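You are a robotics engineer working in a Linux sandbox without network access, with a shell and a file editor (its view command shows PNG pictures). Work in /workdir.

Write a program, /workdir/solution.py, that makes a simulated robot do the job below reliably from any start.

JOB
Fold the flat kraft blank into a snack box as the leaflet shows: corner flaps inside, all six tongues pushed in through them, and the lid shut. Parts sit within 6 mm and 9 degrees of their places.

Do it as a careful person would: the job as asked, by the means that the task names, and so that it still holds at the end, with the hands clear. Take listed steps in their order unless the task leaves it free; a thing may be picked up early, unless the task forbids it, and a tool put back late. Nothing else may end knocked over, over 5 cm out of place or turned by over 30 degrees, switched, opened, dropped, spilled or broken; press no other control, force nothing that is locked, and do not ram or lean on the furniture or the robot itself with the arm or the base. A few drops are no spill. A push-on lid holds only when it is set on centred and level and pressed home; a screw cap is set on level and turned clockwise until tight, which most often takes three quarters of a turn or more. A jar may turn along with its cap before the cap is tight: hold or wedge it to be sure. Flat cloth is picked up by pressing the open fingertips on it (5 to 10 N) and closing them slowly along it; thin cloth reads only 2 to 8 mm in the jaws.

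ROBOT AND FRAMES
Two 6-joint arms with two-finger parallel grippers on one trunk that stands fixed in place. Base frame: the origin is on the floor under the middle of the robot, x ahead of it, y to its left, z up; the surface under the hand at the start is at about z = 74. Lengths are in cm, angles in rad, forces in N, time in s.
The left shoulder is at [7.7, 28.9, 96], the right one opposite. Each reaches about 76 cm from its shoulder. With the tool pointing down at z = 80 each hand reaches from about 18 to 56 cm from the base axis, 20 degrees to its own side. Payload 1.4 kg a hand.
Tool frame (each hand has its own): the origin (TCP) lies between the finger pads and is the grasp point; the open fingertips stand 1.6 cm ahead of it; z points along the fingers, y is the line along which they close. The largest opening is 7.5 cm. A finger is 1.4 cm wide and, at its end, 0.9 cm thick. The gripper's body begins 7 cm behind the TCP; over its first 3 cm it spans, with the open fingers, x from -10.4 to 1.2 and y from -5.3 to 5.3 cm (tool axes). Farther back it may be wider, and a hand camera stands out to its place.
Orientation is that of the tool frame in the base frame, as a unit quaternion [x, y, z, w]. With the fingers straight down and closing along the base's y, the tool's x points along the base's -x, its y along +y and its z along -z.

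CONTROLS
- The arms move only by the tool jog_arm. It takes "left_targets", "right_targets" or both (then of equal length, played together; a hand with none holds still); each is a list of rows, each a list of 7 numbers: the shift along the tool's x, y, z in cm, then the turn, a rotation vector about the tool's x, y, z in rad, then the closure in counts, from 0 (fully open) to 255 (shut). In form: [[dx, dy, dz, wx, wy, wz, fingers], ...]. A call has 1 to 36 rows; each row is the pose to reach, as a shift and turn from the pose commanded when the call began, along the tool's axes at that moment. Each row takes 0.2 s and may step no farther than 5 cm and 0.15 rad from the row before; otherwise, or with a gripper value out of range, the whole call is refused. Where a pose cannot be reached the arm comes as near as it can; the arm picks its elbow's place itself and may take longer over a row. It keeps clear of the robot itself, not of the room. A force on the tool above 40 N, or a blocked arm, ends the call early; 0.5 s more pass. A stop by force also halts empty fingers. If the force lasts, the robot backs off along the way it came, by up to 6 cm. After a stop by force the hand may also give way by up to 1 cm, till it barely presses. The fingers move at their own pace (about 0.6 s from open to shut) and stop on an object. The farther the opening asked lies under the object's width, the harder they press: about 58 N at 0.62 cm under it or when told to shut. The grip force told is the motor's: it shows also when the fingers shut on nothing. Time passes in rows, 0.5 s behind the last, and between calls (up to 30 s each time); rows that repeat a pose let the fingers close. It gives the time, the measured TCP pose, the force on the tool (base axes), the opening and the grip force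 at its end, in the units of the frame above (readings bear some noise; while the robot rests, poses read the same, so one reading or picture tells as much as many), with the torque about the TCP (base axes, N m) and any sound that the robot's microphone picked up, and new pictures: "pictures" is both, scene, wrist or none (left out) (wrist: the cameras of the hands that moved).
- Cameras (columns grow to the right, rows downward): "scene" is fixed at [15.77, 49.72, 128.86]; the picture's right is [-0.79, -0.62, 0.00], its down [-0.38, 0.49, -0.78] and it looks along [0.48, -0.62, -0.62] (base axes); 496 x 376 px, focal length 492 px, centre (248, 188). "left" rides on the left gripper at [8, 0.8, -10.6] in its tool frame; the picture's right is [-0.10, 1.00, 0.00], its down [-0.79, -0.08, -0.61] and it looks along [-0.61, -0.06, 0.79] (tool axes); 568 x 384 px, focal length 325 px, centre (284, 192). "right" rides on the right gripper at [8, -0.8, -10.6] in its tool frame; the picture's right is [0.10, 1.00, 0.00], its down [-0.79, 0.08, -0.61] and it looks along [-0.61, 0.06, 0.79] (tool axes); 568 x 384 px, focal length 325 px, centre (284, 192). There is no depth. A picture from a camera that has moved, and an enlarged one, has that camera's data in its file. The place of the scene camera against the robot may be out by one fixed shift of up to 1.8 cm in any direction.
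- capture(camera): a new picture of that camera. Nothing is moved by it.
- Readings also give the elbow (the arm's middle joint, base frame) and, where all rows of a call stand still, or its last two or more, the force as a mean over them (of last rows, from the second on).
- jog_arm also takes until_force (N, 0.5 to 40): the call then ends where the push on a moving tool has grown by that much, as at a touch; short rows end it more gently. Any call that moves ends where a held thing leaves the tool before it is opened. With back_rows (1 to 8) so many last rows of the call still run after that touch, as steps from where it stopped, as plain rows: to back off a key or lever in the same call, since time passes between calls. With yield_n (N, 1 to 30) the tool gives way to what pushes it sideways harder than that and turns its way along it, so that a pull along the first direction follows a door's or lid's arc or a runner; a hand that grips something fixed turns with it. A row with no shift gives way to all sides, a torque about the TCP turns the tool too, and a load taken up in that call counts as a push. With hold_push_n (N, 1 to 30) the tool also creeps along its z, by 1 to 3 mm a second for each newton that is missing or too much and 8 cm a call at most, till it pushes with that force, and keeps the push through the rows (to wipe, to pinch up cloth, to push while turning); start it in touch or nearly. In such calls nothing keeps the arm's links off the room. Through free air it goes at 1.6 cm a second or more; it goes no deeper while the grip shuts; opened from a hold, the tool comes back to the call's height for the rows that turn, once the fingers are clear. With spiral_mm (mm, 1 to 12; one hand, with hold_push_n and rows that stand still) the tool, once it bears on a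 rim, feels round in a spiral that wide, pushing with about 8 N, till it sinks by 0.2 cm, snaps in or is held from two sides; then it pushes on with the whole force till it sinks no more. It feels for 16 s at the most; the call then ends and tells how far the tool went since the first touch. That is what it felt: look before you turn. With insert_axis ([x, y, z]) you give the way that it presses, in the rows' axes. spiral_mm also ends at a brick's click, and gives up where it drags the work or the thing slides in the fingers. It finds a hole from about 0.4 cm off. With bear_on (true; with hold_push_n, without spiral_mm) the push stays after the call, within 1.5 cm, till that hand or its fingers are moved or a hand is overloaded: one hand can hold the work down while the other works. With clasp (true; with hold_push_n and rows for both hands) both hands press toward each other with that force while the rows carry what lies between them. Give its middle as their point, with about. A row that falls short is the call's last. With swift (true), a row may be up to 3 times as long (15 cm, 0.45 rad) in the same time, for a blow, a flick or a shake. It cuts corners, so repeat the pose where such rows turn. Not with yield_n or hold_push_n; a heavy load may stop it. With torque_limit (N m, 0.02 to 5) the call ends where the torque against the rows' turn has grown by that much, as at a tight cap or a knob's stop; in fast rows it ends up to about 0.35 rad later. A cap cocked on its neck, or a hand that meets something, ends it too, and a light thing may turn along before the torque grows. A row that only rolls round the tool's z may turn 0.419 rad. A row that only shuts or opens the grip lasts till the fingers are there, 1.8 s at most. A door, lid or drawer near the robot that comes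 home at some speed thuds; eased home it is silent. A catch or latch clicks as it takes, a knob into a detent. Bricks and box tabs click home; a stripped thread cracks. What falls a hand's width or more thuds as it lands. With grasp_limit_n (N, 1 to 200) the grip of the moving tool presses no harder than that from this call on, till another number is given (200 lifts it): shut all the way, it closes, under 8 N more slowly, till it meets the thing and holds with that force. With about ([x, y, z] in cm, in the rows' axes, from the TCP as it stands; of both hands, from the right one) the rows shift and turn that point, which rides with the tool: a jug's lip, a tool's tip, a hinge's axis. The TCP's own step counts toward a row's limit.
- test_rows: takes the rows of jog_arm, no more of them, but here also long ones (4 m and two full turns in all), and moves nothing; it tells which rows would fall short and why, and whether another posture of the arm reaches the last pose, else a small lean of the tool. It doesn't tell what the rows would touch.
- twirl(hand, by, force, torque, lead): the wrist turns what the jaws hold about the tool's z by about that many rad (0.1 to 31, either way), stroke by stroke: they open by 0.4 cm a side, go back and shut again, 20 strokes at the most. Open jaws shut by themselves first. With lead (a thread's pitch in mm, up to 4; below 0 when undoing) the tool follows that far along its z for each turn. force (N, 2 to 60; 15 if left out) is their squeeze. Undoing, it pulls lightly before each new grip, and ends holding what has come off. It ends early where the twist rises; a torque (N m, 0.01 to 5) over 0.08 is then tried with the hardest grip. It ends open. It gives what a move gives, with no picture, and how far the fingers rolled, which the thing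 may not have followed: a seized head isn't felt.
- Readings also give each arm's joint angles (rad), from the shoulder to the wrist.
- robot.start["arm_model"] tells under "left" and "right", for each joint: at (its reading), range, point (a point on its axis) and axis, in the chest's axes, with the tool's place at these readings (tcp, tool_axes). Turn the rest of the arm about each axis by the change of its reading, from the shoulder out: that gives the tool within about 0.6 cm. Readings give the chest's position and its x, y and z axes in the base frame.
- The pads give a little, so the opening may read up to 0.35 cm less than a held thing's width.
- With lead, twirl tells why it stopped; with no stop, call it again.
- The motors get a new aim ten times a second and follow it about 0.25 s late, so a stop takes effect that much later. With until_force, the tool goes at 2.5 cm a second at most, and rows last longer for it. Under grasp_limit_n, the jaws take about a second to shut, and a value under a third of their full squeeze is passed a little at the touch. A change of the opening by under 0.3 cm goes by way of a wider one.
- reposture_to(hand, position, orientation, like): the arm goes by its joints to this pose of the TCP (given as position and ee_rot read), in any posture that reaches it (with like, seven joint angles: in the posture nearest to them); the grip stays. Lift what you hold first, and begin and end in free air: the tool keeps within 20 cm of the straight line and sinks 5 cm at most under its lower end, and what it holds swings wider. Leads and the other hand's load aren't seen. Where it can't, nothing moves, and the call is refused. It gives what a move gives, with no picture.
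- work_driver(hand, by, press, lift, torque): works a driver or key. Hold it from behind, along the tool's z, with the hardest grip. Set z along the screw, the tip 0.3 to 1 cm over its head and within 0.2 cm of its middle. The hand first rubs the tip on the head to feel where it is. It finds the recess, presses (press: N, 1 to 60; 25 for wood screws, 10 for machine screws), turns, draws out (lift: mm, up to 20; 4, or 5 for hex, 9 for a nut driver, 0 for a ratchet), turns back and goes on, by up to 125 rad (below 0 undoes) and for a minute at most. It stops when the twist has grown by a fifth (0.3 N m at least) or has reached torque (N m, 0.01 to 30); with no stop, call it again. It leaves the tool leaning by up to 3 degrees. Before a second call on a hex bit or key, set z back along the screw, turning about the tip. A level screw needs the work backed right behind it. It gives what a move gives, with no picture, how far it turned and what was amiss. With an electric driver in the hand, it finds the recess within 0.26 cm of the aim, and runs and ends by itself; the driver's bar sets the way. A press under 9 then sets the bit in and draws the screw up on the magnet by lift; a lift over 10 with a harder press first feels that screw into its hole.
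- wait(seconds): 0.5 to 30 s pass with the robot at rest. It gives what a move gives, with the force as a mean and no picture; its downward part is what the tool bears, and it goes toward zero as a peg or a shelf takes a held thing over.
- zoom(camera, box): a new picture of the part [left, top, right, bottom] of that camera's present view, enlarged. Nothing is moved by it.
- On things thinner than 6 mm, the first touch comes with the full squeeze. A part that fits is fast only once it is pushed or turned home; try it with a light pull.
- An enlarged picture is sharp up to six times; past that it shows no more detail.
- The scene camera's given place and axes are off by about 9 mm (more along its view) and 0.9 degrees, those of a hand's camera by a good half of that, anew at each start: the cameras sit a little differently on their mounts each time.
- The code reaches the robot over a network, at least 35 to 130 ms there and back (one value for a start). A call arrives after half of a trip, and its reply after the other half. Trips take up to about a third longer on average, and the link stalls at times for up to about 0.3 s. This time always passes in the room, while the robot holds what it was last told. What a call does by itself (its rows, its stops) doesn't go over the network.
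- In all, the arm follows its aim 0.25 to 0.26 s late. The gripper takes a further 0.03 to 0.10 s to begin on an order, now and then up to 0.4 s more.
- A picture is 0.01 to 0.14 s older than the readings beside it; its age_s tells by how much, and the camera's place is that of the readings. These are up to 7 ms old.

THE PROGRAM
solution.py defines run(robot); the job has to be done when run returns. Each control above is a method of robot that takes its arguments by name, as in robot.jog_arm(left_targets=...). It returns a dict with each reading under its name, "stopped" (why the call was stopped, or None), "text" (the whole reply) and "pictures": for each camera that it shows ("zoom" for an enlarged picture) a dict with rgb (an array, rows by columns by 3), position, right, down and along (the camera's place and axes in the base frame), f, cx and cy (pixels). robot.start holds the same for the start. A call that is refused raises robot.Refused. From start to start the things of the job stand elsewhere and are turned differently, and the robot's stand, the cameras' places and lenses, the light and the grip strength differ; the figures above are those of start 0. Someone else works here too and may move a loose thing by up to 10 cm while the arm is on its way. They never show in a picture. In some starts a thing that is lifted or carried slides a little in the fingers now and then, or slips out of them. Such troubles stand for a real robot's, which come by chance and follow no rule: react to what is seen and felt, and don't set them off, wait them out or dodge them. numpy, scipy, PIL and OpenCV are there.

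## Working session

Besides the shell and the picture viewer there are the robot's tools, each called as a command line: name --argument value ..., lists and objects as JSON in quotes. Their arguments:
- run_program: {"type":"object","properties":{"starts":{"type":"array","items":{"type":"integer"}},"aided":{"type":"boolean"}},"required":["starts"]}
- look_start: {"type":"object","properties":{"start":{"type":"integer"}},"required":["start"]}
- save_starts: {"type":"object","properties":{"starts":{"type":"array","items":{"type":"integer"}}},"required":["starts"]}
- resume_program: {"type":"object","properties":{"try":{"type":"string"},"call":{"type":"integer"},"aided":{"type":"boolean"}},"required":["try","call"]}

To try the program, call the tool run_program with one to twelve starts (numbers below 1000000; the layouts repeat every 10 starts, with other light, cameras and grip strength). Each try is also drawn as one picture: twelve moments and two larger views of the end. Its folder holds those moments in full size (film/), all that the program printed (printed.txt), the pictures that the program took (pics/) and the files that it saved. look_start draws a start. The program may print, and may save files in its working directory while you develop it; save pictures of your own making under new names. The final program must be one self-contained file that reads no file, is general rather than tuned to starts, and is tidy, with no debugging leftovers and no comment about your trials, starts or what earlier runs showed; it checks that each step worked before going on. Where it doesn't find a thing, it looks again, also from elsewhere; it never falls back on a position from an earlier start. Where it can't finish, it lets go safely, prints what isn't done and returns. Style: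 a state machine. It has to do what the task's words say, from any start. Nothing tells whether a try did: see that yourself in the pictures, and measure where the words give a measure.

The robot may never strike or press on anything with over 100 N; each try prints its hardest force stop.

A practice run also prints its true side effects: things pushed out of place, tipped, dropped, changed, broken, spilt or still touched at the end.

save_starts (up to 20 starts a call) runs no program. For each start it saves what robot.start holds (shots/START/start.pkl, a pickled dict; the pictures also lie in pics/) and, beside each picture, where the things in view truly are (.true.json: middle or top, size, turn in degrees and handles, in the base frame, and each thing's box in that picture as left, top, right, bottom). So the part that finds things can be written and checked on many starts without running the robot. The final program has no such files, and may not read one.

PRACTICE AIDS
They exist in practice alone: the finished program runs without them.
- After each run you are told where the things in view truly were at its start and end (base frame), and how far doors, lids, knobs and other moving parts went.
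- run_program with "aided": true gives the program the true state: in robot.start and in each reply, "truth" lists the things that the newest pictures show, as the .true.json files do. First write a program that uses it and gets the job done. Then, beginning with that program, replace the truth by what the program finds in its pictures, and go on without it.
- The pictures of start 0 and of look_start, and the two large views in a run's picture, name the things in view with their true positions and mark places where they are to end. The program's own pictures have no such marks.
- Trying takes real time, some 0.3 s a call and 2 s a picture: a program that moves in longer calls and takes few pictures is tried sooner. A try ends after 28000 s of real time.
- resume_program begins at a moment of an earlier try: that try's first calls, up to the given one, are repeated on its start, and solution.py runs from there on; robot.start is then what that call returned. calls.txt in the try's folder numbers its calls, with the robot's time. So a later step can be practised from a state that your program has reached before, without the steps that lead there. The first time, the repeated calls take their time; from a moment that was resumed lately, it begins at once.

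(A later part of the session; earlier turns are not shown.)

run_program --starts '[7,0,9]' --aided true

```text
start 7: the program ran to its end; ended at 103 s after 70 calls; force stops 0; side effects: none; picture: runs/008_start7/film.png
truly, at the start (base frame, cm): kraft snack box middle [44.6, -4.2, 74.0], turned -1.0 degrees; kraft snack box left back tongue middle [33.1, 0.0, 75.0], turned to -0.0 degrees (shut 65.0, open 0.0); kraft snack box left lid skirt middle [36.1, 13.9, 74.3], turned to 12.0 degrees (shut 90.0, open 0.0); kraft snack box left back corner flap middle [36.3, 4.5, 74.0], turned to 0.0 degrees (shut 90.0, open 0.0); kraft snack box left lid tongue middle [35.9, 17.7, 74.4], turned to -0.0 degrees (shut 36.0, open 0.0); kraft snack box left front corner flap middle [34.7, -12.6, 74.7], turned to -0.0 degrees (shut 90.0, open 0.0); kraft snack box left front tongue middle [32.9, -7.8, 75.0], turned to -0.0 degrees (shut 65.0, open 0.0); kraft snack box left lid corner flap middle [36.1, 21.2, 74.3], turned to -0.0 degrees (shut 90.0, open 0.0); kraft snack box left wall middle [34.7, -4.0, 74.7], turned to 11.9 degrees (shut 90.0, open 0.0); kraft snack box front wall middle [44.3, -13.0, 74.7], turned to 11.8 degrees (shut 90.0, open 0.0); kraft snack box lid middle [45.0, 13.7, 74.0], turned to -0.0 degrees (shut 90.0, open 0.0); kraft snack box back wall middle [44.8, 4.7, 74.0], turned to -0.0 degrees (shut 90.0, open 0.0); large gold collar middle [43.5, -30.0, 75.7], turned -90.0 degrees; kraft snack box lid lip middle [45.2, 21.0, 74.4], turned to 12.0 degrees (shut 90.0, open 0.0); kraft snack box right front corner flap middle [54.0, -13.1, 74.7], turned to -0.0 degrees (shut 90.0, open 0.0); kraft snack box right back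 corner flap middle [53.2, 4.0, 74.0], turned to 0.0 degrees (shut 90.0, open 0.0)
truly, at the end (base frame, cm): kraft snack box middle [44.6, -4.2, 74.0], turned -1.0 degrees; large gold collar middle [43.5, -30.0, 75.7], turned -90.0 degrees; kraft snack box left lid corner flap middle [36.1, 21.2, 74.3], turned to -0.0 degrees (shut 90.0, open 0.0); tower base middle [44.5, -49.5, 75.7], turned -90.0 degrees; kraft snack box left lid tongue middle [35.9, 17.7, 74.4], turned to -0.0 degrees (shut 36.0, open 0.0); kraft snack box lid lip middle [45.2, 21.0, 74.4], turned to 12.0 degrees (shut 90.0, open 0.0); kraft tape roll middle [54.5, 34.5, 75.8], turned -90.0 degrees; kraft snack box left lid skirt middle [36.1, 13.9, 74.3], turned to 12.0 degrees (shut 90.0, open 0.0); kraft snack box left front corner flap middle [34.7, -12.6, 74.7], turned to -0.0 degrees (shut 90.0, open 0.0); tape dispenser middle [57.4, 51.0, 78.5], turned -90.0 degrees; kraft snack box lid middle [45.0, 13.7, 74.0], turned to -0.0 degrees (shut 90.0, open 0.0); kraft snack box front wall middle [44.3, -13.0, 74.7], turned to 11.8 degrees (shut 90.0, open 0.0); kraft snack box right lid corner flap middle [54.3, 20.8, 74.3], turned to -0.0 degrees (shut 90.0, open 0.0); kraft snack box left front tongue middle [32.9, -7.8, 75.0], turned to -0.0 degrees (shut 65.0, open 0.0); small gold collar middle [61.0, -32.5, 75.5], turned -90.0 degrees; kraft snack box right lid tongue middle [54.4, 17.2, 74.4], turned to -0.0 degrees (shut 36.0, open 0.0)
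truly, parts that move: kraft snack box left back tongue turns from 65 (shut) to 0 (open) degrees: -0 at the start, -0 to -0 on the way, -0 at the end; kraft snack box left lid skirt turns from 90 (shut) to 0 (open) degrees: 12 at the start, 12 to 12 on the way, 12 at the end; kraft snack box left back corner flap turns from 90 (shut) to 0 (open) degrees: 0 at the start, 0 to 0 on the way, 0 at the end; kraft snack box left lid tongue turns from 36 (shut) to 0 (open) degrees: -0 at the start, -0 to -0 on the way, -0 at the end; kraft snack box left front corner flap turns from 90 (shut) to 0 (open) degrees: -0 at the start, -0 to -0 on the way, -0 at the end; kraft snack box left front tongue turns from 65 (shut) to 0 (open) degrees: -0 at the start, -0 to -0 on the way, -0 at the end; kraft snack box left lid corner flap turns from 90 (shut) to 0 (open) degrees: -0 at the start, -0 to -0 on the way, -0 at the end; kraft snack box left wall turns from 90 (shut) to 0 (open) degrees: 11.9 at the start, 11.9 to 11.9 on the way, 11.9 at the end
left True track [-0.2   0.02  0.16] surprise [1.35 0.12 0.  ] 2.0s
left True track [-0.15  0.04 -0.08] surprise [ 0.09 -0.31  0.02] 1.7s
left True track [-0.07 -0.13  0.08] surprise [ 0.25 -0.02 -0.01] 1.2s
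left True track [-0.03 -0.1  -0.02] surprise [-0.05  0.04 -0.  ] 1.1s
left True track [-0.06  0.15 -0.1 ] surprise [-0.11 -0.08  0.02] 1.3s
left True track [ 0.02 -0.04 -0.03] surprise [-0.25  0.11 -0.04] 1.1s
left True track [ 0.13 -0.1   0.  ] surprise [ 0.14 -0.15  0.02] 1.2s
left True track [-0.1   0.01 -0.02] surprise [ 0.03 -0.13 -0.01] 1.3s
left True track [-0.01  0.04  0.03] surprise [ 0.01 -0.08 -0.06] 1.3s
left True track [-0.1   0.01 -0.14] surprise [-0.12  0.11  0.  ] 1.4s
left -1 7.5 [-92.68 -25.83] [-91.14 -26.32]
left 1 7.5 [ 87.35 -42.23] [ 84.94 -42.18]
left -1 4.48 [-59.02 -28.94] [-57.41 -29.35]
left 1 4.48 [ 51.93 -39.07] [ 49.59 -38.99]
left -1 2.02 [-30.72 -31.49] [-29.66 -31.85]
left 1 2.02 [ 22.78 -36.43] [ 21.1  -36.43]
right True track [-0.04  0.08 -0.08] surprise [-0.86  0.07 -0.  ] 2.6s
right True track [-0.22  0.17 -0.01] surprise [-0.21 -0.26 -0.01] 2.2s
right True track [0.05 0.   0.04] surprise [ 0.24 -0.   -0.  ] 1.4s
right True track [ 0.15 -0.04 -0.08] surprise [ 0.04 -0.02  0.05] 1.3s
right True track [-0.01  0.13  0.13] surprise [-0.09 -0.12 -0.06] 1.4s
right True track [ 0.03  0.01 -0.09] surprise [ 0.04 -0.03 -0.05] 1.4s
right True track [0.03 0.   0.07] surprise [-0.05  0.07 -0.04] 1.3s
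right True track [-0.06 -0.06 -0.04] surprise [-0.02  0.03 -0.02] 1.5s
right True track [ 0.03 -0.01  0.08] surprise [0.02 0.02 0.04] 1.4s
right True track [-0.05  0.02 -0.07] surprise [-0.1   0.08 -0.02] 1.6s
right -1 7.51 [-99.46 -32.5 ] [-96.75 -34.16]
right 1 7.51 [ 92.59 -16.24] [ 92.05 -16.73]
right -1 4.5 [-61.81 -29.35] [-59.03 -30.68]
right 1 4.5 [ 56.59 -19.33] [ 56.04 -20.06]
right -1 2.0 [-30.79 -26.78] [-28.03 -27.82]
right 1 2.0 [ 26.36 -21.93] [ 25.83 -22.85]
left [-0.46  0.31 -0.41  3.64  0.19 -2.66] [ 0.34  0.09 -0.41] [ 0.27 -0.36  0.05  0.01  0.14  0.51  0.49] [0.03 0.04 0.14] [-0.58 -0.13  0.12]
right [ 0.22  0.52  0.36 -0.56 -0.9   2.25] [-0.34 -0.09  0.12] [-0.51 -0.67  0.02  0.02  0.02  0.5   0.18] [-0.24  0.25  1.07] [ 0.8   0.03 -0.03]
[0.81 0.96 0.31 0.49 0.65 0.77] [43.88 -3.71 74.05] [ 0.   0.  -0.9] {'name': 'kraft snack box', 'centre': [44.6, -4.2, 74.0], 'size': [13.8, 11.4, 0.1], 'yaw': -1.0, 'tilt': 0, 'foot_top_z': [74.0, 74.1]}
SNAP 008_start7 call 70

start 0: the program crashed; ended at 75 s after 56 calls; force stops 0; side effects: none; picture: runs/008_start0/film.png
truly, at the start (base frame, cm): kraft snack box middle [52.2, -5.7, 74.0], turned 25.0 degrees; kraft snack box left front tongue middle [43.4, -14.1, 75.0], turned to -0.0 degrees (shut 65.0, open 0.0); large gold collar middle [43.5, -30.0, 75.7], turned -90.0 degrees; kraft snack box left lid tongue middle [34.6, 10.1, 74.4], turned to -0.0 degrees (shut 36.0, open 0.0); kraft snack box left lid corner flap middle [33.3, 13.4, 74.3], turned to -0.0 degrees (shut 90.0, open 0.0); kraft snack box left front corner flap middle [47.1, -17.5, 74.7], turned to -0.0 degrees (shut 90.0, open 0.0); kraft snack box left back tongue middle [40.1, -7.0, 75.0], turned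 to -0.0 degrees (shut 65.0, open 0.0); kraft snack box left wall middle [43.2, -9.8, 74.7], turned to 12.0 degrees (shut 90.0, open 0.0); kraft snack box left lid skirt middle [36.5, 6.8, 74.3], turned to 12.0 degrees (shut 90.0, open 0.0); kraft snack box lid lip middle [41.5, 17.2, 74.4], turned to 12.0 degrees (shut 90.0, open 0.0); kraft snack box lid middle [44.6, 10.6, 74.0], turned to -0.0 degrees (shut 90.0, open 0.0); kraft snack box left back corner flap middle [40.9, -1.5, 74.0], turned to 0.0 degrees (shut 90.0, open 0.0); kraft snack box front wall middle [55.9, -13.6, 74.7], turned to 12.0 degrees (shut 90.0, open 0.0); kraft snack box back wall middle [48.4, 2.4, 74.0], turned to -0.0 degrees (shut 90.0, open 0.0); kraft snack box right lid corner flap middle [49.7, 21.1, 74.3], turned to -0.0 degrees (shut 90.0, open 0.0); kraft snack box right lid tongue middle [51.4, 17.9, 74.4], turned to -0.0 degrees (shut 36.0, open 0.0)
truly, at the end (base frame, cm): kraft snack box middle [52.2, -5.7, 74.0], turned 25.0 degrees; kraft snack box left wall middle [43.2, -9.8, 74.7], turned to 12.0 degrees (shut 90.0, open 0.0); kraft snack box left back tongue middle [40.1, -7.0, 75.0], turned to -0.0 degrees (shut 65.0, open 0.0); kraft snack box left back corner flap middle [40.9, -1.5, 74.0], turned to 0.0 degrees (shut 90.0, open 0.0); kraft snack box left front tongue middle [43.4, -14.1, 75.0], turned to -0.0 degrees (shut 65.0, open 0.0); kraft snack box back wall middle [48.4, 2.4, 74.0], turned to -0.0 degrees (shut 90.0, open 0.0); kraft snack box left front corner flap middle [47.1, -17.5, 74.7], turned to -0.0 degrees (shut 90.0, open 0.0); kraft snack box front wall middle [55.9, -13.6, 74.7], turned to 12.0 degrees (shut 90.0, open 0.0); kraft snack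 box left lid skirt middle [36.5, 6.8, 74.3], turned to 12.0 degrees (shut 90.0, open 0.0); kraft snack box right wall middle [61.1, -1.5, 74.7], turned to 12.0 degrees (shut 90.0, open 0.0); kraft snack box right back corner flap middle [56.2, 5.6, 74.0], turned to 0.0 degrees (shut 90.0, open 0.0); kraft snack box lid middle [44.6, 10.6, 74.0], turned to -0.0 degrees (shut 90.0, open 0.0); kraft snack box right back tongue middle [61.0, 2.8, 75.0], turned to -0.0 degrees (shut 65.0, open 0.0); kraft snack box right front tongue middle [64.3, -4.3, 75.0], turned to -0.0 degrees (shut 65.0, open 0.0); kraft snack box right front corner flap middle [64.5, -9.4, 74.7], turned to -0.0 degrees (shut 90.0, open 0.0); kraft snack box left lid tongue middle [34.6, 10.1, 74.4], turned to -0.0 degrees (shut 36.0, open 0.0)
truly, parts that move: kraft snack box left front tongue turns from 65 (shut) to 0 (open) degrees: -0 at the start, -0 to -0 on the way, -0 at the end; kraft snack box left lid tongue turns from 36 (shut) to 0 (open) degrees: -0 at the start, -0 to -0 on the way, -0 at the end; kraft snack box left lid corner flap turns from 90 (shut) to 0 (open) degrees: -0 at the start, -0 to -0 on the way, -0 at the end; kraft snack box left front corner flap turns from 90 (shut) to 0 (open) degrees: -0 at the start, -0 to -0 on the way, -0 at the end; kraft snack box left back tongue turns from 65 (shut) to 0 (open) degrees: -0 at the start, -0 to -0 on the way, -0 at the end; kraft snack box left wall turns from 90 (shut) to 0 (open) degrees: 12 at the start, 12 to 12 on the way, 12 at the end; kraft snack box left lid skirt turns from 90 (shut) to 0 (open) degrees: 12 at the start, 12 to 12 on the way, 12 at the end; kraft snack box lid lip turns from 90 (shut) to 0 (open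) degrees: 12 at the start, 12 to 12 on the way, 12 at the end
left True track [ 0.2  -0.16  0.19] surprise [ 1.81 -0.44  0.  ] 1.9s
left True track [ 0.19 -0.14  0.18] surprise [ 0.12 -0.11  0.02] 1.7s
left True track [-0.23  0.01 -0.05] surprise [-0.65 -0.04 -0.03] 1.2s
left True track [ 0.26  0.11 -0.53] surprise [ 0.16  0.36 -0.04] 1.1s
left True track [ 0.13 -0.05 -0.21] surprise [-0.   -0.17 -0.04] 1.1s
left True track [-0.01 -0.15 -0.16] surprise [-0.11 -0.05 -0.02] 1.2s
left True track [ 0.02  0.22 -0.14] surprise [ 0.   -0.09 -0.04] 1.2s
left True track [-0.14  0.06  0.09] surprise [-0.27  0.1   0.02] 1.2s
left True track [-0.07 -0.09 -0.12] surprise [-0.07 -0.19  0.01] 1.2s
left True track [ 0.09  0.07 -0.07] surprise [0.01 0.05 0.01] 1.3s
left -1 7.48 [-112.08  -28.68] [-110.81  -30.87]
left 1 7.48 [ 70.66 -44.38] [ 67.64 -45.79]
left -1 4.48 [-77.88 -31.61] [-76.72 -33.72]
left 1 4.48 [ 34.96 -41.35] [ 32.01 -42.81]
left -1 2.01 [-49.09 -34.06] [-48.38 -36.09]
left 1 2.01 [  5.24 -38.84] [  2.97 -40.38]
right True track [-0.14 -0.17 -0.02] surprise [-1.28 -0.24 -0.  ] 1.9s
right True track [ 0.15 -0.15  0.21] surprise [ 0.04 -0.28 -0.02] 2.4s
right True track [0.05 0.08 0.1 ] surprise [ 0.01 -0.1  -0.02] 1.3s
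right True track [ 0.   -0.05 -0.08] surprise [ 0.27  0.08 -0.08] 1.3s
right True track [ 0.04 -0.22  0.12] surprise [-0.01  0.06 -0.  ] 1.3s
right True track [-0.03 -0.26 -0.12] surprise [ 0.08 -0.04  0.04] 1.2s
right True track [-0.01 -0.21  0.02] surprise [-0.08  0.   -0.02] 1.3s
right True track [-0.03 -0.21 -0.11] surprise [-0.05 -0.03 -0.04] 1.4s
right True track [ 0.34 -0.14  0.14] surprise [-0.05  0.05 -0.03] 1.4s
right True track [ 0.19 -0.14  0.04] surprise [ 0.08 -0.09 -0.04] 1.4s
Traceback (most recent call last):
  File "solution.py", line 37, in run
    rig.swing(h,P)
    ~~~~~~~~~^^^^^
  File "/workdir/src/e_motion.py", line 121, in swing
    return self.play({hand: hand.swing(pose, gap)}, rest)
                            ~~~~~~~~~~^^^^^^^^^^^
  File "/workdir/src/e_motion.py", line 68, in swing
    end, count = self.joints_for(pose), 1
                 ~~~~~~~~~~~~~~~^^^^^^
  File "/workdir/src/e_motion.py", line 46, in joints_for
    raise Trouble(f"the {self.name} hand cannot reach {pose.p.round(1)}")
e_motion.Trouble: the right hand cannot reach [49.5 -7.  80. ]

start 9: the program ran to its end; ended at 86 s after 70 calls; force stops 0; side effects: none; picture: runs/008_start9/film.png
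truly, at the start (base frame, cm): kraft snack box middle [45.8, -3.4, 74.0], turned -21.0 degrees; large gold collar middle [43.5, -25.0, 75.7], turned -90.0 degrees; kraft snack box front wall middle [42.6, -11.6, 74.7], turned to 12.0 degrees (shut 90.0, open 0.0); kraft snack box left front corner flap middle [33.7, -7.9, 74.7], turned to -0.0 degrees (shut 90.0, open 0.0); kraft snack box right front corner flap middle [51.6, -14.9, 74.7], turned to -0.0 degrees (shut 90.0, open 0.0); kraft snack box left back tongue middle [36.4, 4.5, 75.0], turned to -0.0 degrees (shut 65.0, open 0.0); kraft snack box left front tongue middle [33.6, -2.8, 75.0], turned to -0.0 degrees (shut 65.0, open 0.0); tower base middle [44.5, -44.5, 75.7], turned -90.0 degrees; kraft snack box right front tongue middle [55.1, -11.2, 75.0], turned to -0.0 degrees (shut 65.0, open 0.0); kraft snack box left wall middle [36.6, 0.2, 74.7], turned to 12.0 degrees (shut 90.0, open 0.0); kraft snack box left back corner flap middle [41.0, 7.6, 74.0], turned to 0.0 degrees (shut 90.0, open 0.0); small gold collar middle [61.0, -27.5, 75.5], turned -90.0 degrees; kraft snack box right wall middle [54.9, -7.0, 74.7], turned to 12.0 degrees (shut 90.0, open 0.0); kraft snack box left lid skirt middle [44.0, 16.6, 74.3], turned to 12.0 degrees (shut 90.0, open 0.0); kraft snack box left lid tongue middle [45.0, 20.2, 74.4], turned to -0.0 degrees (shut 36.0, open 0.0); kraft snack box right back tongue middle [58.0, -3.9, 75.0], turned to -0.0 degrees (shut 65.0, open 0.0)
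truly, at the end (base frame, cm): kraft snack box middle [45.8, -3.4, 74.0], turned -21.0 degrees; tower base middle [44.5, -44.5, 75.7], turned -90.0 degrees; large gold collar middle [43.5, -25.0, 75.7], turned -90.0 degrees; kraft snack box left lid corner flap middle [46.5, 23.4, 74.3], turned to -0.0 degrees (shut 90.0, open 0.0); kraft snack box left lid tongue middle [45.0, 20.2, 74.4], turned to -0.0 degrees (shut 36.0, open 0.0); kraft tape roll middle [54.5, 39.5, 75.8], turned -90.0 degrees; kraft snack box left lid skirt middle [44.0, 16.6, 74.3], turned to 12.0 degrees (shut 90.0, open 0.0); kraft snack box front wall middle [42.6, -11.6, 74.7], turned to 12.0 degrees (shut 90.0, open 0.0); kraft snack box left front corner flap middle [33.7, -7.9, 74.7], turned to -0.0 degrees (shut 90.0, open 0.0); kraft snack box right front corner flap middle [51.6, -14.9, 74.7], turned to -0.0 degrees (shut 90.0, open 0.0); thumb nut middle [62.0, -41.5, 75.8], turned 90.0 degrees; small gold collar middle [61.0, -27.5, 75.5], turned -90.0 degrees; kraft snack box lid lip middle [54.9, 20.2, 74.4], turned to 12.0 degrees (shut 90.0, open 0.0); kraft snack box left back corner flap middle [41.0, 7.6, 74.0], turned to 0.0 degrees (shut 90.0, open 0.0); kraft snack box left front tongue middle [33.6, -2.8, 75.0], turned to -0.0 degrees (shut 65.0, open 0.0); kraft snack box left back tongue middle [36.4, 4.5, 75.0], turned to -0.0 degrees (shut 65.0, open 0.0)
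truly, parts that move: kraft snack box front wall turns from 90 (shut) to 0 (open) degrees: 12 at the start, 12 to 12 on the way, 12 at the end; kraft snack box left front corner flap turns from 90 (shut) to 0 (open) degrees: -0 at the start, -0 to -0 on the way, -0 at the end; kraft snack box right front corner flap turns from 90 (shut) to 0 (open) degrees: -0 at the start, -0 to -0 on the way, -0 at the end; kraft snack box left back tongue turns from 65 (shut) to 0 (open) degrees: -0 at the start, -0 to -0 on the way, -0 at the end; kraft snack box left front tongue turns from 65 (shut) to 0 (open) degrees: -0 at the start, -0 to -0 on the way, -0 at the end; kraft snack box right front tongue turns from 65 (shut) to 0 (open) degrees: -0 at the start, -0 to -0 on the way, -0 at the end; kraft snack box left wall turns from 90 (shut) to 0 (open) degrees: 12 at the start, 12 to 12 on the way, 12 at the end; kraft snack box left back corner flap turns from 90 (shut) to 0 (open) degrees: 0 at the start, 0 to 0 on the way, 0 at the end
left True track [0.1  0.15 0.13] surprise [-0.42 -0.05 -0.  ] 2.0s
left True track [-0.05  0.2  -0.06] surprise [-0.74  0.43 -0.07] 1.7s
left True track [-0.06 -0.03  0.08] surprise [ 0.25  0.02 -0.  ] 1.1s
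left True track [-0.12  0.11 -0.09] surprise [-0.01 -0.08 -0.01] 1.1s
left True track [-0.01  0.09 -0.14] surprise [-0.08 -0.01 -0.05] 1.2s
left True track [-0.04  0.12  0.06] surprise [ 0.12  0.06 -0.03] 1.2s
left True track [-0.12 -0.01 -0.08] surprise [ 0.07  0.06 -0.02] 1.6s
left True track [-0.04  0.11 -0.05] surprise [-0.02 -0.01 -0.  ] 1.1s
left True track [-0.13  0.   -0.27] surprise [-0.01 -0.    0.01] 1.2s
left True track [-0.08 -0.04 -0.  ] surprise [ 0.03 -0.01  0.03] 1.3s
left -1 7.51 [-104.8   -34.45] [-103.97  -34.15]
left 1 7.51 [ 84.03 -51.73] [ 81.04 -50.66]
left -1 4.49 [-69.52 -37.7 ] [-68.56 -37.31]
left 1 4.49 [ 46.9  -48.42] [ 43.97 -47.35]
left -1 2.01 [-39.8  -40.48] [-39.19 -39.93]
left 1 2.01 [ 16.31 -45.63] [ 13.84 -44.66]
right True track [ 0.02 -0.04 -0.1 ] surprise [0.94 0.09 0.  ] 2.3s
right True track [0.16 0.16 0.01] surprise [-0.1   0.01  0.01] 1.8s
right True track [-0.02 -0.09 -0.23] surprise [-0.11 -0.04 -0.01] 1.5s
right True track [ 0.08 -0.02 -0.09] surprise [-0.03 -0.01 -0.01] 1.3s
right True track [-0.07  0.08  0.02] surprise [0.03 0.01 0.  ] 1.3s
right True track [ 0.14 -0.16 -0.17] surprise [-0.02  0.09 -0.04] 1.4s
right True track [-0.03  0.06 -0.01] surprise [ 0.02 -0.01 -0.03] 1.3s
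right True track [-0.02  0.04  0.07] surprise [-0.06 -0.01 -0.04] 1.4s
right True track [-0.06  0.01 -0.11] surprise [ 0.02 -0.08 -0.03] 1.2s
right True track [0.1  0.11 0.03] surprise [-0.01  0.    0.02] 1.4s
right -1 7.51 [-88.83 -47.88] [-88.07 -46.69]
right 1 7.51 [ 88.81 -32.87] [ 87.33 -31.45]
right -1 4.52 [-53.84 -44.99] [-53.18 -43.66]
right 1 4.52 [ 55.64 -35.72] [ 54.18 -34.33]
right -1 1.98 [-25.05 -42.53] [-23.88 -41.11]
right 1 1.98 [ 27.72 -38.08] [ 25.7 -36.8]
left [ 0.05 -0.28  0.65 -2.37 -2.12 -1.45] [-0.56 -0.04 -0.1 ] [ 0.36 -0.52 -0.01  0.08  0.07  0.5   0.73] [-0.65  0.25  0.54] [-0.63 -0.22 -0.12]
right [-1.24 -0.25  0.31  2.46 -0.66  0.75] [ 0.56  0.04 -0.07] [-0.58  0.17 -0.14  0.    0.05  0.51  0.37] [-0.28  0.07 -0.2 ] [0.21 0.54 0.01]
[0.64 0.74 0.3  0.59 0.45 0.87] [45.53 -3.86 74.05] [  0.     0.   -21.97] {'name': 'kraft snack box', 'centre': [45.8, -3.4, 74.0], 'size': [13.8, 11.4, 0.1], 'yaw': -21.0, 'tilt': 0, 'foot_top_z': [74.0, 74.1]}
SNAP 008_start9 call 70
```

```bash
cd /workdir; ls; ls src dev runs; wc -l src/* dev/devkit.py solution.py; cat solution.py; cat dev/devkit.py
```

```text
dev
pics
runs
shots
solution.py
src
start0
dev:
__pycache__
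an_cal.py
an_err.py
an_tip.py
devkit.py
fit0.py
kin.py
model.py
mont.py
rob.py

runs:
002_start1
003_start0
004_start0
005_start2
006_start2
007_start2
007_start7
008_start0
008_start7
008_start9

src:
__pycache__
a_geom.py
b_arm.py
c_card.py
d_vision.py
e_motion.py
f_calib.py
      0 src/__pycache__
     80 src/a_geom.py
    103 src/b_arm.py
    136 src/c_card.py
    152 src/d_vision.py
    140 src/e_motion.py
     70 src/f_calib.py
     43 dev/devkit.py
     48 solution.py
    772 total
import sys,os,time
sys.path.insert(0,'/workdir/dev')
from devkit import *
from f_calib import *
def run(robot):
    robot=Proxy(robot); rig=Rig(robot)
    T=robot.box[0]
    card=Card(Pose((*T['centre'][:2],74.05),turn(Z,T['yaw'])),AS_CUT)
    cal=Calibration(rig.hands,card)
    park={h:Pose((28,38*h.model.side,97),DOWN) for h in rig.hands}
    for h in rig.hands:
        q=h.joints_for(park[h]); P=h.model.forward(q)[0].backed(TIP)
        rig.call('reposture_to',hand=h.name,position=P.p.tolist(),orientation=Rotation.from_matrix(P.R).as_quat().tolist(),like=np.insert(q,2,0).tolist())
        h.sent,h.goal=P,q
    rng=np.random.default_rng(1); tips=[]
    for h in rig.hands:
        n=0; poses=[]
        while len(poses)<10:
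            p=card.pose@[rng.uniform(-12,8),rng.uniform(-8,18),rng.uniform(5,12)]
            az=rng.uniform(-np.pi,np.pi); tilt=rng.uniform(0.2,1.0)
            R=rot([np.cos(az)*tilt,np.sin(az)*tilt,0])@rot([0,0,rng.uniform(-np.pi,np.pi)])@DOWN
            P=Pose(p,R); q=h.model.joints_for(P,.2)
            if q is None: continue
            if min((P@[x,y,-8.6])[2] for x in (-10.4,1.2) for y in (-5.3,5.3))<81: continue
            c=P@h.model.mount; al=c.R[:,2]
            if al[2]>-.5: continue
            hit=card.pose.inv()@(c.p+al*(74-c.p[2])/al[2])
            if abs(hit[0])>6 or not -4<hit[1]<16 or (P@[-10,0,-9.6])[0]>card.pose.p[0]+8: continue
            poses.append((q,P))
        cur=h.goal
        while poses:
            k=min(range(len(poses)),key=lambda k:np.abs(poses[k][0]-cur).max()); cur,P=poses.pop(k)
            rig.swing(h,P,gap=SHUT,rest=1); e0=h.pose.p-h.target.p
            t=time.time(); v=rig.view(h); ok=cal.add_sight(h,v,n<2); n+=1
            print(h.name,ok,'track',e0,'surprise',v.pose.p-h.model.camera(h.q).p,'%.1fs'%(time.time()-t))
        P=Pose(card.pose@[-3,6*h.model.side+6,6],turn(Z,-30*h.model.side)@DOWN)
        rig.swing(h,P)
        for g in (7.5,4.5,2.0):
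            rig.grip(h,g); rig.grip(h,g)
            for s in (-1,1):
                pt=FINGER_MARK*[1,s,1]+Y*s*h.opening/2
                cam=h.model.camera_in_hand(); d=cam.inv()@pt; u=vec(284,192)+324.6*d[:2]/d[2]
                v=rig.view(h,[u[0]-24,u[1]-16,u[0]+24,u[1]+16]); px=find_fingertip(v,d)
                ray=(px-v.centre)/v.f; tips.append((h.name,s,h.opening,ray,cam)); print(h.name,s,h.opening,ray*324.6,d[:2]/d[2]*324.6)
        rig.swing(h,park[h],gap=SHUT)
    for h in rig.hands: print(h.name,np.degrees(h.model.cal[ZEROS]),h.model.cal[6:9],np.degrees(h.model.cal[9:16]),h.model.cal[16:19],np.degrees(h.model.cal[19:]))
    print(np.array(cal.misses).std(0),cal.card.pose.p,np.degrees(rotvec(cal.card.pose.R)),T)
    snap(dict(rig=rig,cal=cal,tips=tips),rig)
"""Development helpers: logging proxy, snapshots for resume_program, overlays."""
import sys,os,pickle,glob,time
sys.path.insert(0,'/workdir/src')
import numpy as np, cv2
np.set_printoptions(precision=2,suppress=True,linewidth=220)
TN={'kraft snack box front wall':'front','kraft snack box back wall':'back','kraft snack box lid':'lid','kraft snack box lid lip':'lip'}
for s,n in (('left','L'),('right','R')):
    for a,b in (('wall','wall'),('front corner flap','frontflap'),('back corner flap','backflap'),('lid skirt','skirt'),('lid corner flap','lidflap'),('front tongue','fronttongue'),('back tongue','backtongue'),('lid tongue','lidtongue')):
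        TN[f'kraft snack box {s} {a}']=b+n
class Proxy:
    def __init__(s,robot,n=0):
        s.r=robot; s.start=robot.start; s.Refused=robot.Refused; s.n=n; s.truth={}; s.box=None; s.note(robot.start)
    def note(s,r):
        for t in r.get('truth',[]) or []:
            if t['name'] in TN: s.truth[TN[t['name']]]=(t['now'],s.n)
            elif t['name']=='kraft snack box': s.box=(t,s.n)
    def __getattr__(s,k):
        def f(**kw):
            r=getattr(s.r,k)(**kw); s.n+=1; s.note(r)
            if k not in('capture','zoom','test_rows'):
                ex=[l for l in r['text'].split('\n') if not l.startswith(('left_','right_','time_s','chest','left joints','right joints'))]
                if r['stopped'] or ex: print('  NOTE',s.n,r['stopped'],ex)
            return r
        return f
    def __getstate__(s): return {'n':s.n}
    def __setstate__(s,d): s.__dict__.update(d)
    def fresh(s,since):
        return {k:v for k,(v,n) in s.truth.items() if n>=since}
def snap(obj,rig,name=''):
    pickle.dump(obj,open(f'snap_{rig.robot.n}.pkl','wb')); print(f'SNAP {os.path.basename(os.getcwd())} call {rig.robot.n} {name}')
def load(run,n,robot):
    obj=pickle.load(open(f'/workdir/runs/{run}/snap_{n}.pkl','rb'))
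    rig=obj['rig'] if isinstance(obj,dict) else obj.rig
    rig.robot=Proxy(robot,n); return obj
def draw(view,card,scale=1.0):
    from c_card import EDGE_KIND
    im=cv2.resize(view.rgb,None,fx=scale,fy=scale,interpolation=cv2.INTER_CUBIC)
    idx,_,px,_,seen=view.lines(card)
    for i,u,ok in zip(idx,px,view.inside(px,seen,0)):
        u=(u+.5)*scale-.5
        if ok: cv2.circle(im,(int(u[0]*16),int(u[1]*16)),12,[(255,0,0),(0,0,255),(0,160,0)][EDGE_KIND[i]],-1,cv2.LINE_AA,4)
    return im
def save(name,im): cv2.imwrite(name,im[...,::-1])wc: src/__pycache__: Is a directory
```

```bash
cd /workdir; cat src/a_geom.py src/b_arm.py src/c_card.py
```

```text
import cv2
import numpy as np
from scipy.ndimage import gaussian_filter1d, maximum_filter1d
from scipy.spatial.transform import Rotation

# ---------------------------------------------------------------- geometry

X, Y, Z = np.eye(3)
TABLE = 74.0


def vec(*parts):
    return np.array(parts, float)


def unit(v):
    v = np.asarray(v, float)
    return v / np.linalg.norm(v)


def skew(v):
    return np.array([[0, -v[2], v[1]], [v[2], 0, -v[0]], [-v[1], v[0], 0.0]])


def rot(v):
    """The rotation matrix of a rotation vector."""
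    angle = np.linalg.norm(v)
    if angle < 1e-12:
        return np.eye(3)
    k = skew(np.asarray(v) / angle)
    return np.eye(3) + np.sin(angle) * k + (1 - np.cos(angle)) * k @ k


def rotvec(matrix):
    return Rotation.from_matrix(matrix).as_rotvec()


def turn(axis, degrees):
    return rot(unit(axis) * np.radians(degrees))


class Pose:
    """A rigid frame. `a @ b` chains frames, or carries points out of frame a."""

    def __init__(self, p=(0, 0, 0), R=np.eye(3)):
        self.p, self.R = np.array(p, float), np.array(R, float)

    def __matmul__(self, other):
        if isinstance(other, Pose):
            return Pose(self.p + self.R @ other.p, self.R @ other.R)
        return np.asarray(other, float) @ self.R.T + self.p

    def inv(self):
        return Pose(-self.R.T @ self.p, self.R.T)

    def shifted(self, by):
        return Pose(self.p + by, self.R)

    def backed(self, distance):
        return self.shifted(-distance * self.R[:, 2])

    def toward(self, other, share):
        return Pose(self.p + share * (other.p - self.p), self.R @ rot(share * rotvec(self.R.T @ other.R)))

    def gap(self, other):
        return np.linalg.norm(other.p - self.p), np.linalg.norm(rotvec(self.R.T @ other.R))


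def hinge(point, axis, degrees):
    R = turn(axis, degrees)
    return Pose(point - R @ point, R)


def aim(z, x=None, y=None):
    """Tool axes with the fingers along z, and x or y as near as can be to the one given."""
    z = unit(z)
    if x is None:
        x = np.cross(y, z)
    x = unit(x - z * np.dot(x, z))
    return np.c_[x, np.cross(z, x), z]
from a_geom import *  # DEV

# ---------------------------------------------------------------- arm model

TIP = 1.6  # Hand poses in this program are those of the fingertips, this far ahead of the TCP.
JOINT_LOW = vec(-2.583, -1.536, 0.035, -1.536, 0.035, -2.059)
JOINT_HIGH = vec(3.019, 2.059, 3.054, 1.536, 3.107, 2.059)
JOINT_SQUARE = vec(0, 0, np.pi / 2, np.pi / 2, np.pi / 2, 0)
UPPER_ARM, FOREARM, FOREARM_RISE, WRIST_DROP = 26.4, 24.5, 6.0, 7.4
WRIST_IN_HAND = vec(-4.4, 0, -16.625 - TIP)
LINK_MASS = vec(0, 1.47, 0.98, 0.47, 0.4, 0.6)
DOWN = np.diag([-1.0, 1, -1])

# What is calibrated: joint zeros, shift and turn of the arm's foot, sag per N m, shift and turn of the camera.
ZEROS, FOOT, SAG, MOUNT = slice(0, 6), slice(6, 12), slice(12, 16), slice(16, 22)
CAL_MEAN = np.r_[np.zeros(12), np.radians([0.05, 0.05, 0.5, 0.3]), np.zeros(6)]
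CAL_SPREAD = np.r_[np.radians([1.5, 1.5, 1.5, 3, 3, 3]), 1, 1, 0.7, np.radians([0.6, 0.8, 0.5]),
                   np.radians([0.1, 0.15, 0.3, 0.3]), 0.4, 0.4, 0.7, np.radians([0.7, 0.7, 0.7])]


class ArmModel:
    """Kinematics of one arm, both as its motors read and, after calibration, as it truly is."""

    def __init__(self, side):
        self.side = side
        y = 30.0 * side
        self.points = np.array([[6, y, 91.9], [8, y, 96], [8, y, 122.4],
                                [32.5, y, 128.4], [36.45, y, 121], [32.5, y, 117.5]])
        self.axes = np.array([-side * Z, Y, Y, Y, side * X, side * Z])
        self.square = Pose((28.1, y, 104.375 - TIP), DOWN)
        self.cal = CAL_MEAN.copy()
        self.mount = Pose()

    def forward(self, q):
        """The hand's pose, and each joint's point and axis."""
        R, t, points, axes = np.eye(3), np.zeros(3), [], []
        for point, axis, angle in zip(self.points, self.axes, q - JOINT_SQUARE):
            points.append(R @ point + t)
            axes.append(R @ axis)
            step = rot(axis * angle)
            R, t = R @ step, t + R @ (point - step @ point)
        return Pose(t, R) @ self.square, np.array(points), np.array(axes)

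    def inverse(self, pose):
        """Joint angles for a hand pose, or None beyond the arm's length."""
        wrist = pose @ WRIST_IN_HAND - vec(6, 30 * self.side, 96)
        swing = np.arctan2(wrist[1], wrist[0])
        R = rot(Z * -swing) @ pose.R
        pitch, yaw = np.arctan2(-R[0, 2], -R[2, 2]), np.arcsin(np.clip(R[1, 2], -1, 1))
        rest = (rot(Y * pitch) @ rot(X * yaw)).T @ R @ DOWN
        out = np.hypot(wrist[0], wrist[1]) - 2 + WRIST_DROP * np.sin(pitch)
        up = wrist[2] + WRIST_DROP * np.cos(pitch)
        fore, span = np.hypot(FOREARM, FOREARM_RISE), np.hypot(out, up)
        if not abs(UPPER_ARM - fore) < span < UPPER_ARM + fore:
            return None
        elbow = np.arccos((UPPER_ARM ** 2 + fore ** 2 - span ** 2) / (2 * UPPER_ARM * fore))
        shoulder = np.arctan2(out, up) - np.arcsin(fore * np.sin(elbow) / span)
        bend = np.pi / 2 - elbow + np.arctan2(FOREARM_RISE, FOREARM)
        angles = vec(-self.side * swing, shoulder, bend, pitch - shoulder - bend,
                     self.side * yaw, self.side * np.arctan2(rest[1, 0], rest[0, 0]))
        return angles + JOINT_SQUARE

    def load(self, q):
        """Gravity's torque on joints 2 to 5."""
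        pose, points, axes = self.forward(q)
        centres = np.array([points[0], (points[1] + points[2]) / 2, (points[2] + points[3]) / 2,
                            points[4], points[5], pose @ (-4, 0, -10.6)])
        return np.array([-0.0981 * np.cross(LINK_MASS[j:] @ (centres[j:] - points[j]), Z) @ axes[j]
                         for j in range(1, 5)])

    def slack(self, q):
        return self.cal[ZEROS] + np.r_[0, self.cal[SAG] * (self.load(q) - vec(10.5, 4.8, 0, 0)), 0]

    def foot(self):
        R = rot(self.cal[FOOT][3:])
        return Pose(self.points[0] - R @ self.points[0] + self.cal[FOOT][:3], R)

    def true_pose(self, q):
        return self.foot() @ self.forward(q + self.slack(q))[0]

    def joints_for(self, pose, margin=0.03):
        """The motor angles that truly bring the hand to a pose, or None."""
        q = self.inverse(self.foot().inv() @ pose)
        if q is None:
            return None
        q = q - self.slack(q - self.cal[ZEROS])
        return q if np.all(q > JOINT_LOW + margin) and np.all(q < JOINT_HIGH - margin) else None

    def camera_in_hand(self):
        return Pose(self.mount.p + self.cal[MOUNT][:3], rot(self.cal[MOUNT][3:]) @ self.mount.R)

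    def camera(self, q):
        return self.true_pose(q) @ self.camera_in_hand()

    def camera_slopes(self, q):
        """How the camera shifts and turns, in base axes, with each calibrated number."""
        hand, points, axes = self.forward(q + self.slack(q))
        eye = hand @ self.camera_in_hand().p
        joints = np.r_[np.cross(axes, eye - points).T, axes.T]
        none = np.zeros((3, 3))
        foot = np.block([[np.eye(3), -skew(eye - self.points[0])], [none, np.eye(3)]])
        sag = joints[:, 1:5] * (self.load(q) - vec(10.5, 4.8, 0, 0))
        return np.c_[joints, foot, sag, np.block([[hand.R, none], [none, hand.R]])]
from b_arm import *  # DEV

# ---------------------------------------------------------------- the card

# The blank's plan, in cm: the origin is the middle of the floor, x runs to the right wall, y to the lid.
# Each part has its parent, a point of its crease, the way it lies from there and its rectangle.
PARTS = {
    "floor": (None, (0, 0), (0, 0), (-6.9, 6.9, -5.7, 5.7)),
    "front": ("floor", (0, -5.7), (0, -1), (-6.77, 6.77, -12.0, -5.7)),
    "back": ("floor", (0, 5.7), (0, 1), (-6.77, 6.77, 5.7, 12.1)),
    "lid": ("back", (0, 12.1), (0, 1), (-7.53, 7.53, 12.1, 23.9)),
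    "lip": ("lid", (0, 23.9), (0, 1), (-7.38, 7.38, 23.9, 26.8)),
}
SIDES = {"L": -1, "R": 1}
HOLES, TONGUES = {}, {}


def d_shape(middle, way, width, length):
    """The outline of a hole or tongue, from the middle of its straight side."""
    middle, way, radius = vec(*middle), vec(*way), width / 2
    across = vec(way[1], -way[0]) * radius
    arc = [middle + way * (length - radius + radius * np.sin(a)) + across * np.cos(a)
           for a in np.linspace(0, np.pi, 9)]
    return np.array([middle + across] + arc + [middle - across])


def add_side(n, s):
    for name, parent, near, far, low, high in (
            ("wall", "floor", 6.9, 13.2, -5.7, 5.7), ("frontflap", "front", 6.77, 12.27, -11.9, -5.85),
            ("backflap", "back", 6.77, 10.17, 5.85, 11.9), ("skirt", "lid", 7.53, 10.43, 12.4, 23.88),
            ("lidflap", "lip", 7.38, 11.0, 24.02, 26.77)):
        PARTS[name + n] = (parent, (s * near, (low + high) / 2), (s, 0), (*sorted((s * near, s * far)), low, high))
    for name, parent, x, y, width, length in (
            ("fronttongue", "wall", 12.37, -3.9, 1.84, 1.71), ("backtongue", "wall", 12.37, 3.9, 1.84, 1.71),
            ("lidtongue", "skirt", 9.86, 21.72, 1.46, 1.35)):
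        PARTS[name + n] = (parent + n, (s * x, y), (-s, 0), None)
        TONGUES[name + n] = d_shape((s * x, y), (-s, 0), width, length)
    HOLES["frontflap" + n] = d_shape((s * 8.57, -11.39), (0, 1), 2.1, 2.04)
    HOLES["backflap" + n] = d_shape((s * 8.57, 11.39), (0, -1), 2.1, 2.04)
    HOLES["lidflap" + n] = d_shape((s * 9.54, 26.37), (0, -1), 1.7, 1.65)


for side_name, side_sign in SIDES.items():
    add_side(side_name, side_sign)
NAMES = list(PARTS)
PANELS = [name for name in NAMES if PARTS[name][3]]
AS_CUT = dict.fromkeys(NAMES, 0.0) | dict.fromkeys(("front", "wallL", "wallR", "skirtL", "skirtR", "lip"), 12.0)


def creases_to(name):
    return [name] + creases_to(PARTS[name][0]) if PARTS[name][0] else []


MOVED_BY = np.array([[crease in creases_to(name) for crease in NAMES] for name in NAMES], float)


class Card:
    """The card's state: the pose of its floor and the angle of every crease, in degrees."""

    def __init__(self, pose, angles):
        self.pose, self.angles = pose, dict(angles)
        self.frames, self.creases = {"floor": pose}, {"floor": (pose.p, np.zeros(3))}
        for name in NAMES[1:]:
            parent, point, way, _ = PARTS[name]
            point, axis, frame = vec(*point, 0), vec(way[1], -way[0], 0), self.frames[parent]
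            self.frames[name] = frame @ hinge(point, axis, angles[name])
            self.creases[name] = (frame @ point, frame.R @ axis)

    def folded(self, **angles):
        return Card(self.pose, self.angles | angles)

    def moved(self, pose):
        return Card(pose, self.angles)

    def corners(self, name):
        x0, x1, y0, y1 = PARTS[name][3]
        return self.frames[name] @ [(x0, y0, 0), (x1, y0, 0), (x1, y1, 0), (x0, y1, 0)]

    def hides(self, eye, points, margin=0.12):
        """Which points lie behind a panel, seen from the eye."""
        hidden = np.zeros(len(points), bool)
        for name in PANELS:
            x0, x1, y0, y1 = PARTS[name][3]
            back = self.frames[name].inv()
            start, ends = back @ eye, back @ points
            crossing = (start[2] * ends[:, 2] < 0) & (np.abs(ends[:, 2]) > 0.06)
            share = start[2] / np.where(crossing, start[2] - ends[:, 2], 1)
            x, y = (start[:2] + (ends[:, :2] - start[:2]) * share[:, None]).T
            hidden |= crossing & (x > x0 - margin) & (x < x1 + margin) & (y > y0 - margin) & (y < y1 + margin)
        return hidden

    def edge_points(self):
        """Points along all edges and creases, and the direction of the line at each."""
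        R = np.array([self.frames[name].R for name in NAMES])[EDGE_PART]
        p = np.array([self.frames[name].p for name in NAMES])[EDGE_PART]
        return np.einsum("nij,nj->ni", R, EDGE_POINT) + p, np.einsum("nij,nj->ni", R, EDGE_WAY)


RIM, CREASE, SLIT = range(3)


def trace_edges():
    rows = []

    def line(name, a, b, kind, trim=0.0):
        a, b = vec(*a, 0), vec(*b, 0)
        length = np.linalg.norm(b - a) - 2 * trim
        count = max(1, round(length / 0.35))
        rows.extend((NAMES.index(name), kind, *(a + unit(b - a) * (trim + (k + 0.5) * length / count)), *unit(b - a))
                    for k in range(count))

    def on_crease(name, middle, axis):
        _, point, way, _ = PARTS[name]
        return way[axis] != 0 and abs(middle[axis] - point[axis]) < 0.01

    for name in PANELS:
        x0, x1, y0, y1 = PARTS[name][3]
        ring = [(x0, y0), (x1, y0), (x1, y1), (x0, y1), (x0, y0)]
        for a, b in zip(ring, ring[1:]):
            middle, axis = (vec(*a) + b) / 2, int(a[1] == b[1])
            if on_crease(name, middle, axis):
                line(name, a, b, CREASE, 0.12)
            elif not any(PARTS[child][0] == name and on_crease(child, middle, axis) for child in PANELS):
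                line(name, a, b, RIM, 0.12)
    for name, outline in HOLES.items():
        for a, b in zip(outline, np.roll(outline, 1, 0)):
            line(name, a, b, RIM)
    for name, outline in TONGUES.items():
        for a, b in zip(outline, outline[1:]):
            line(name, a, b, SLIT)
            line(PARTS[name][0], b, a, SLIT)
    rows = np.array(rows)
    return rows[:, 0].astype(int), rows[:, 1].astype(int), rows[:, 2:5], rows[:, 5:8]


EDGE_PART, EDGE_KIND, EDGE_POINT, EDGE_WAY = trace_edges()
```

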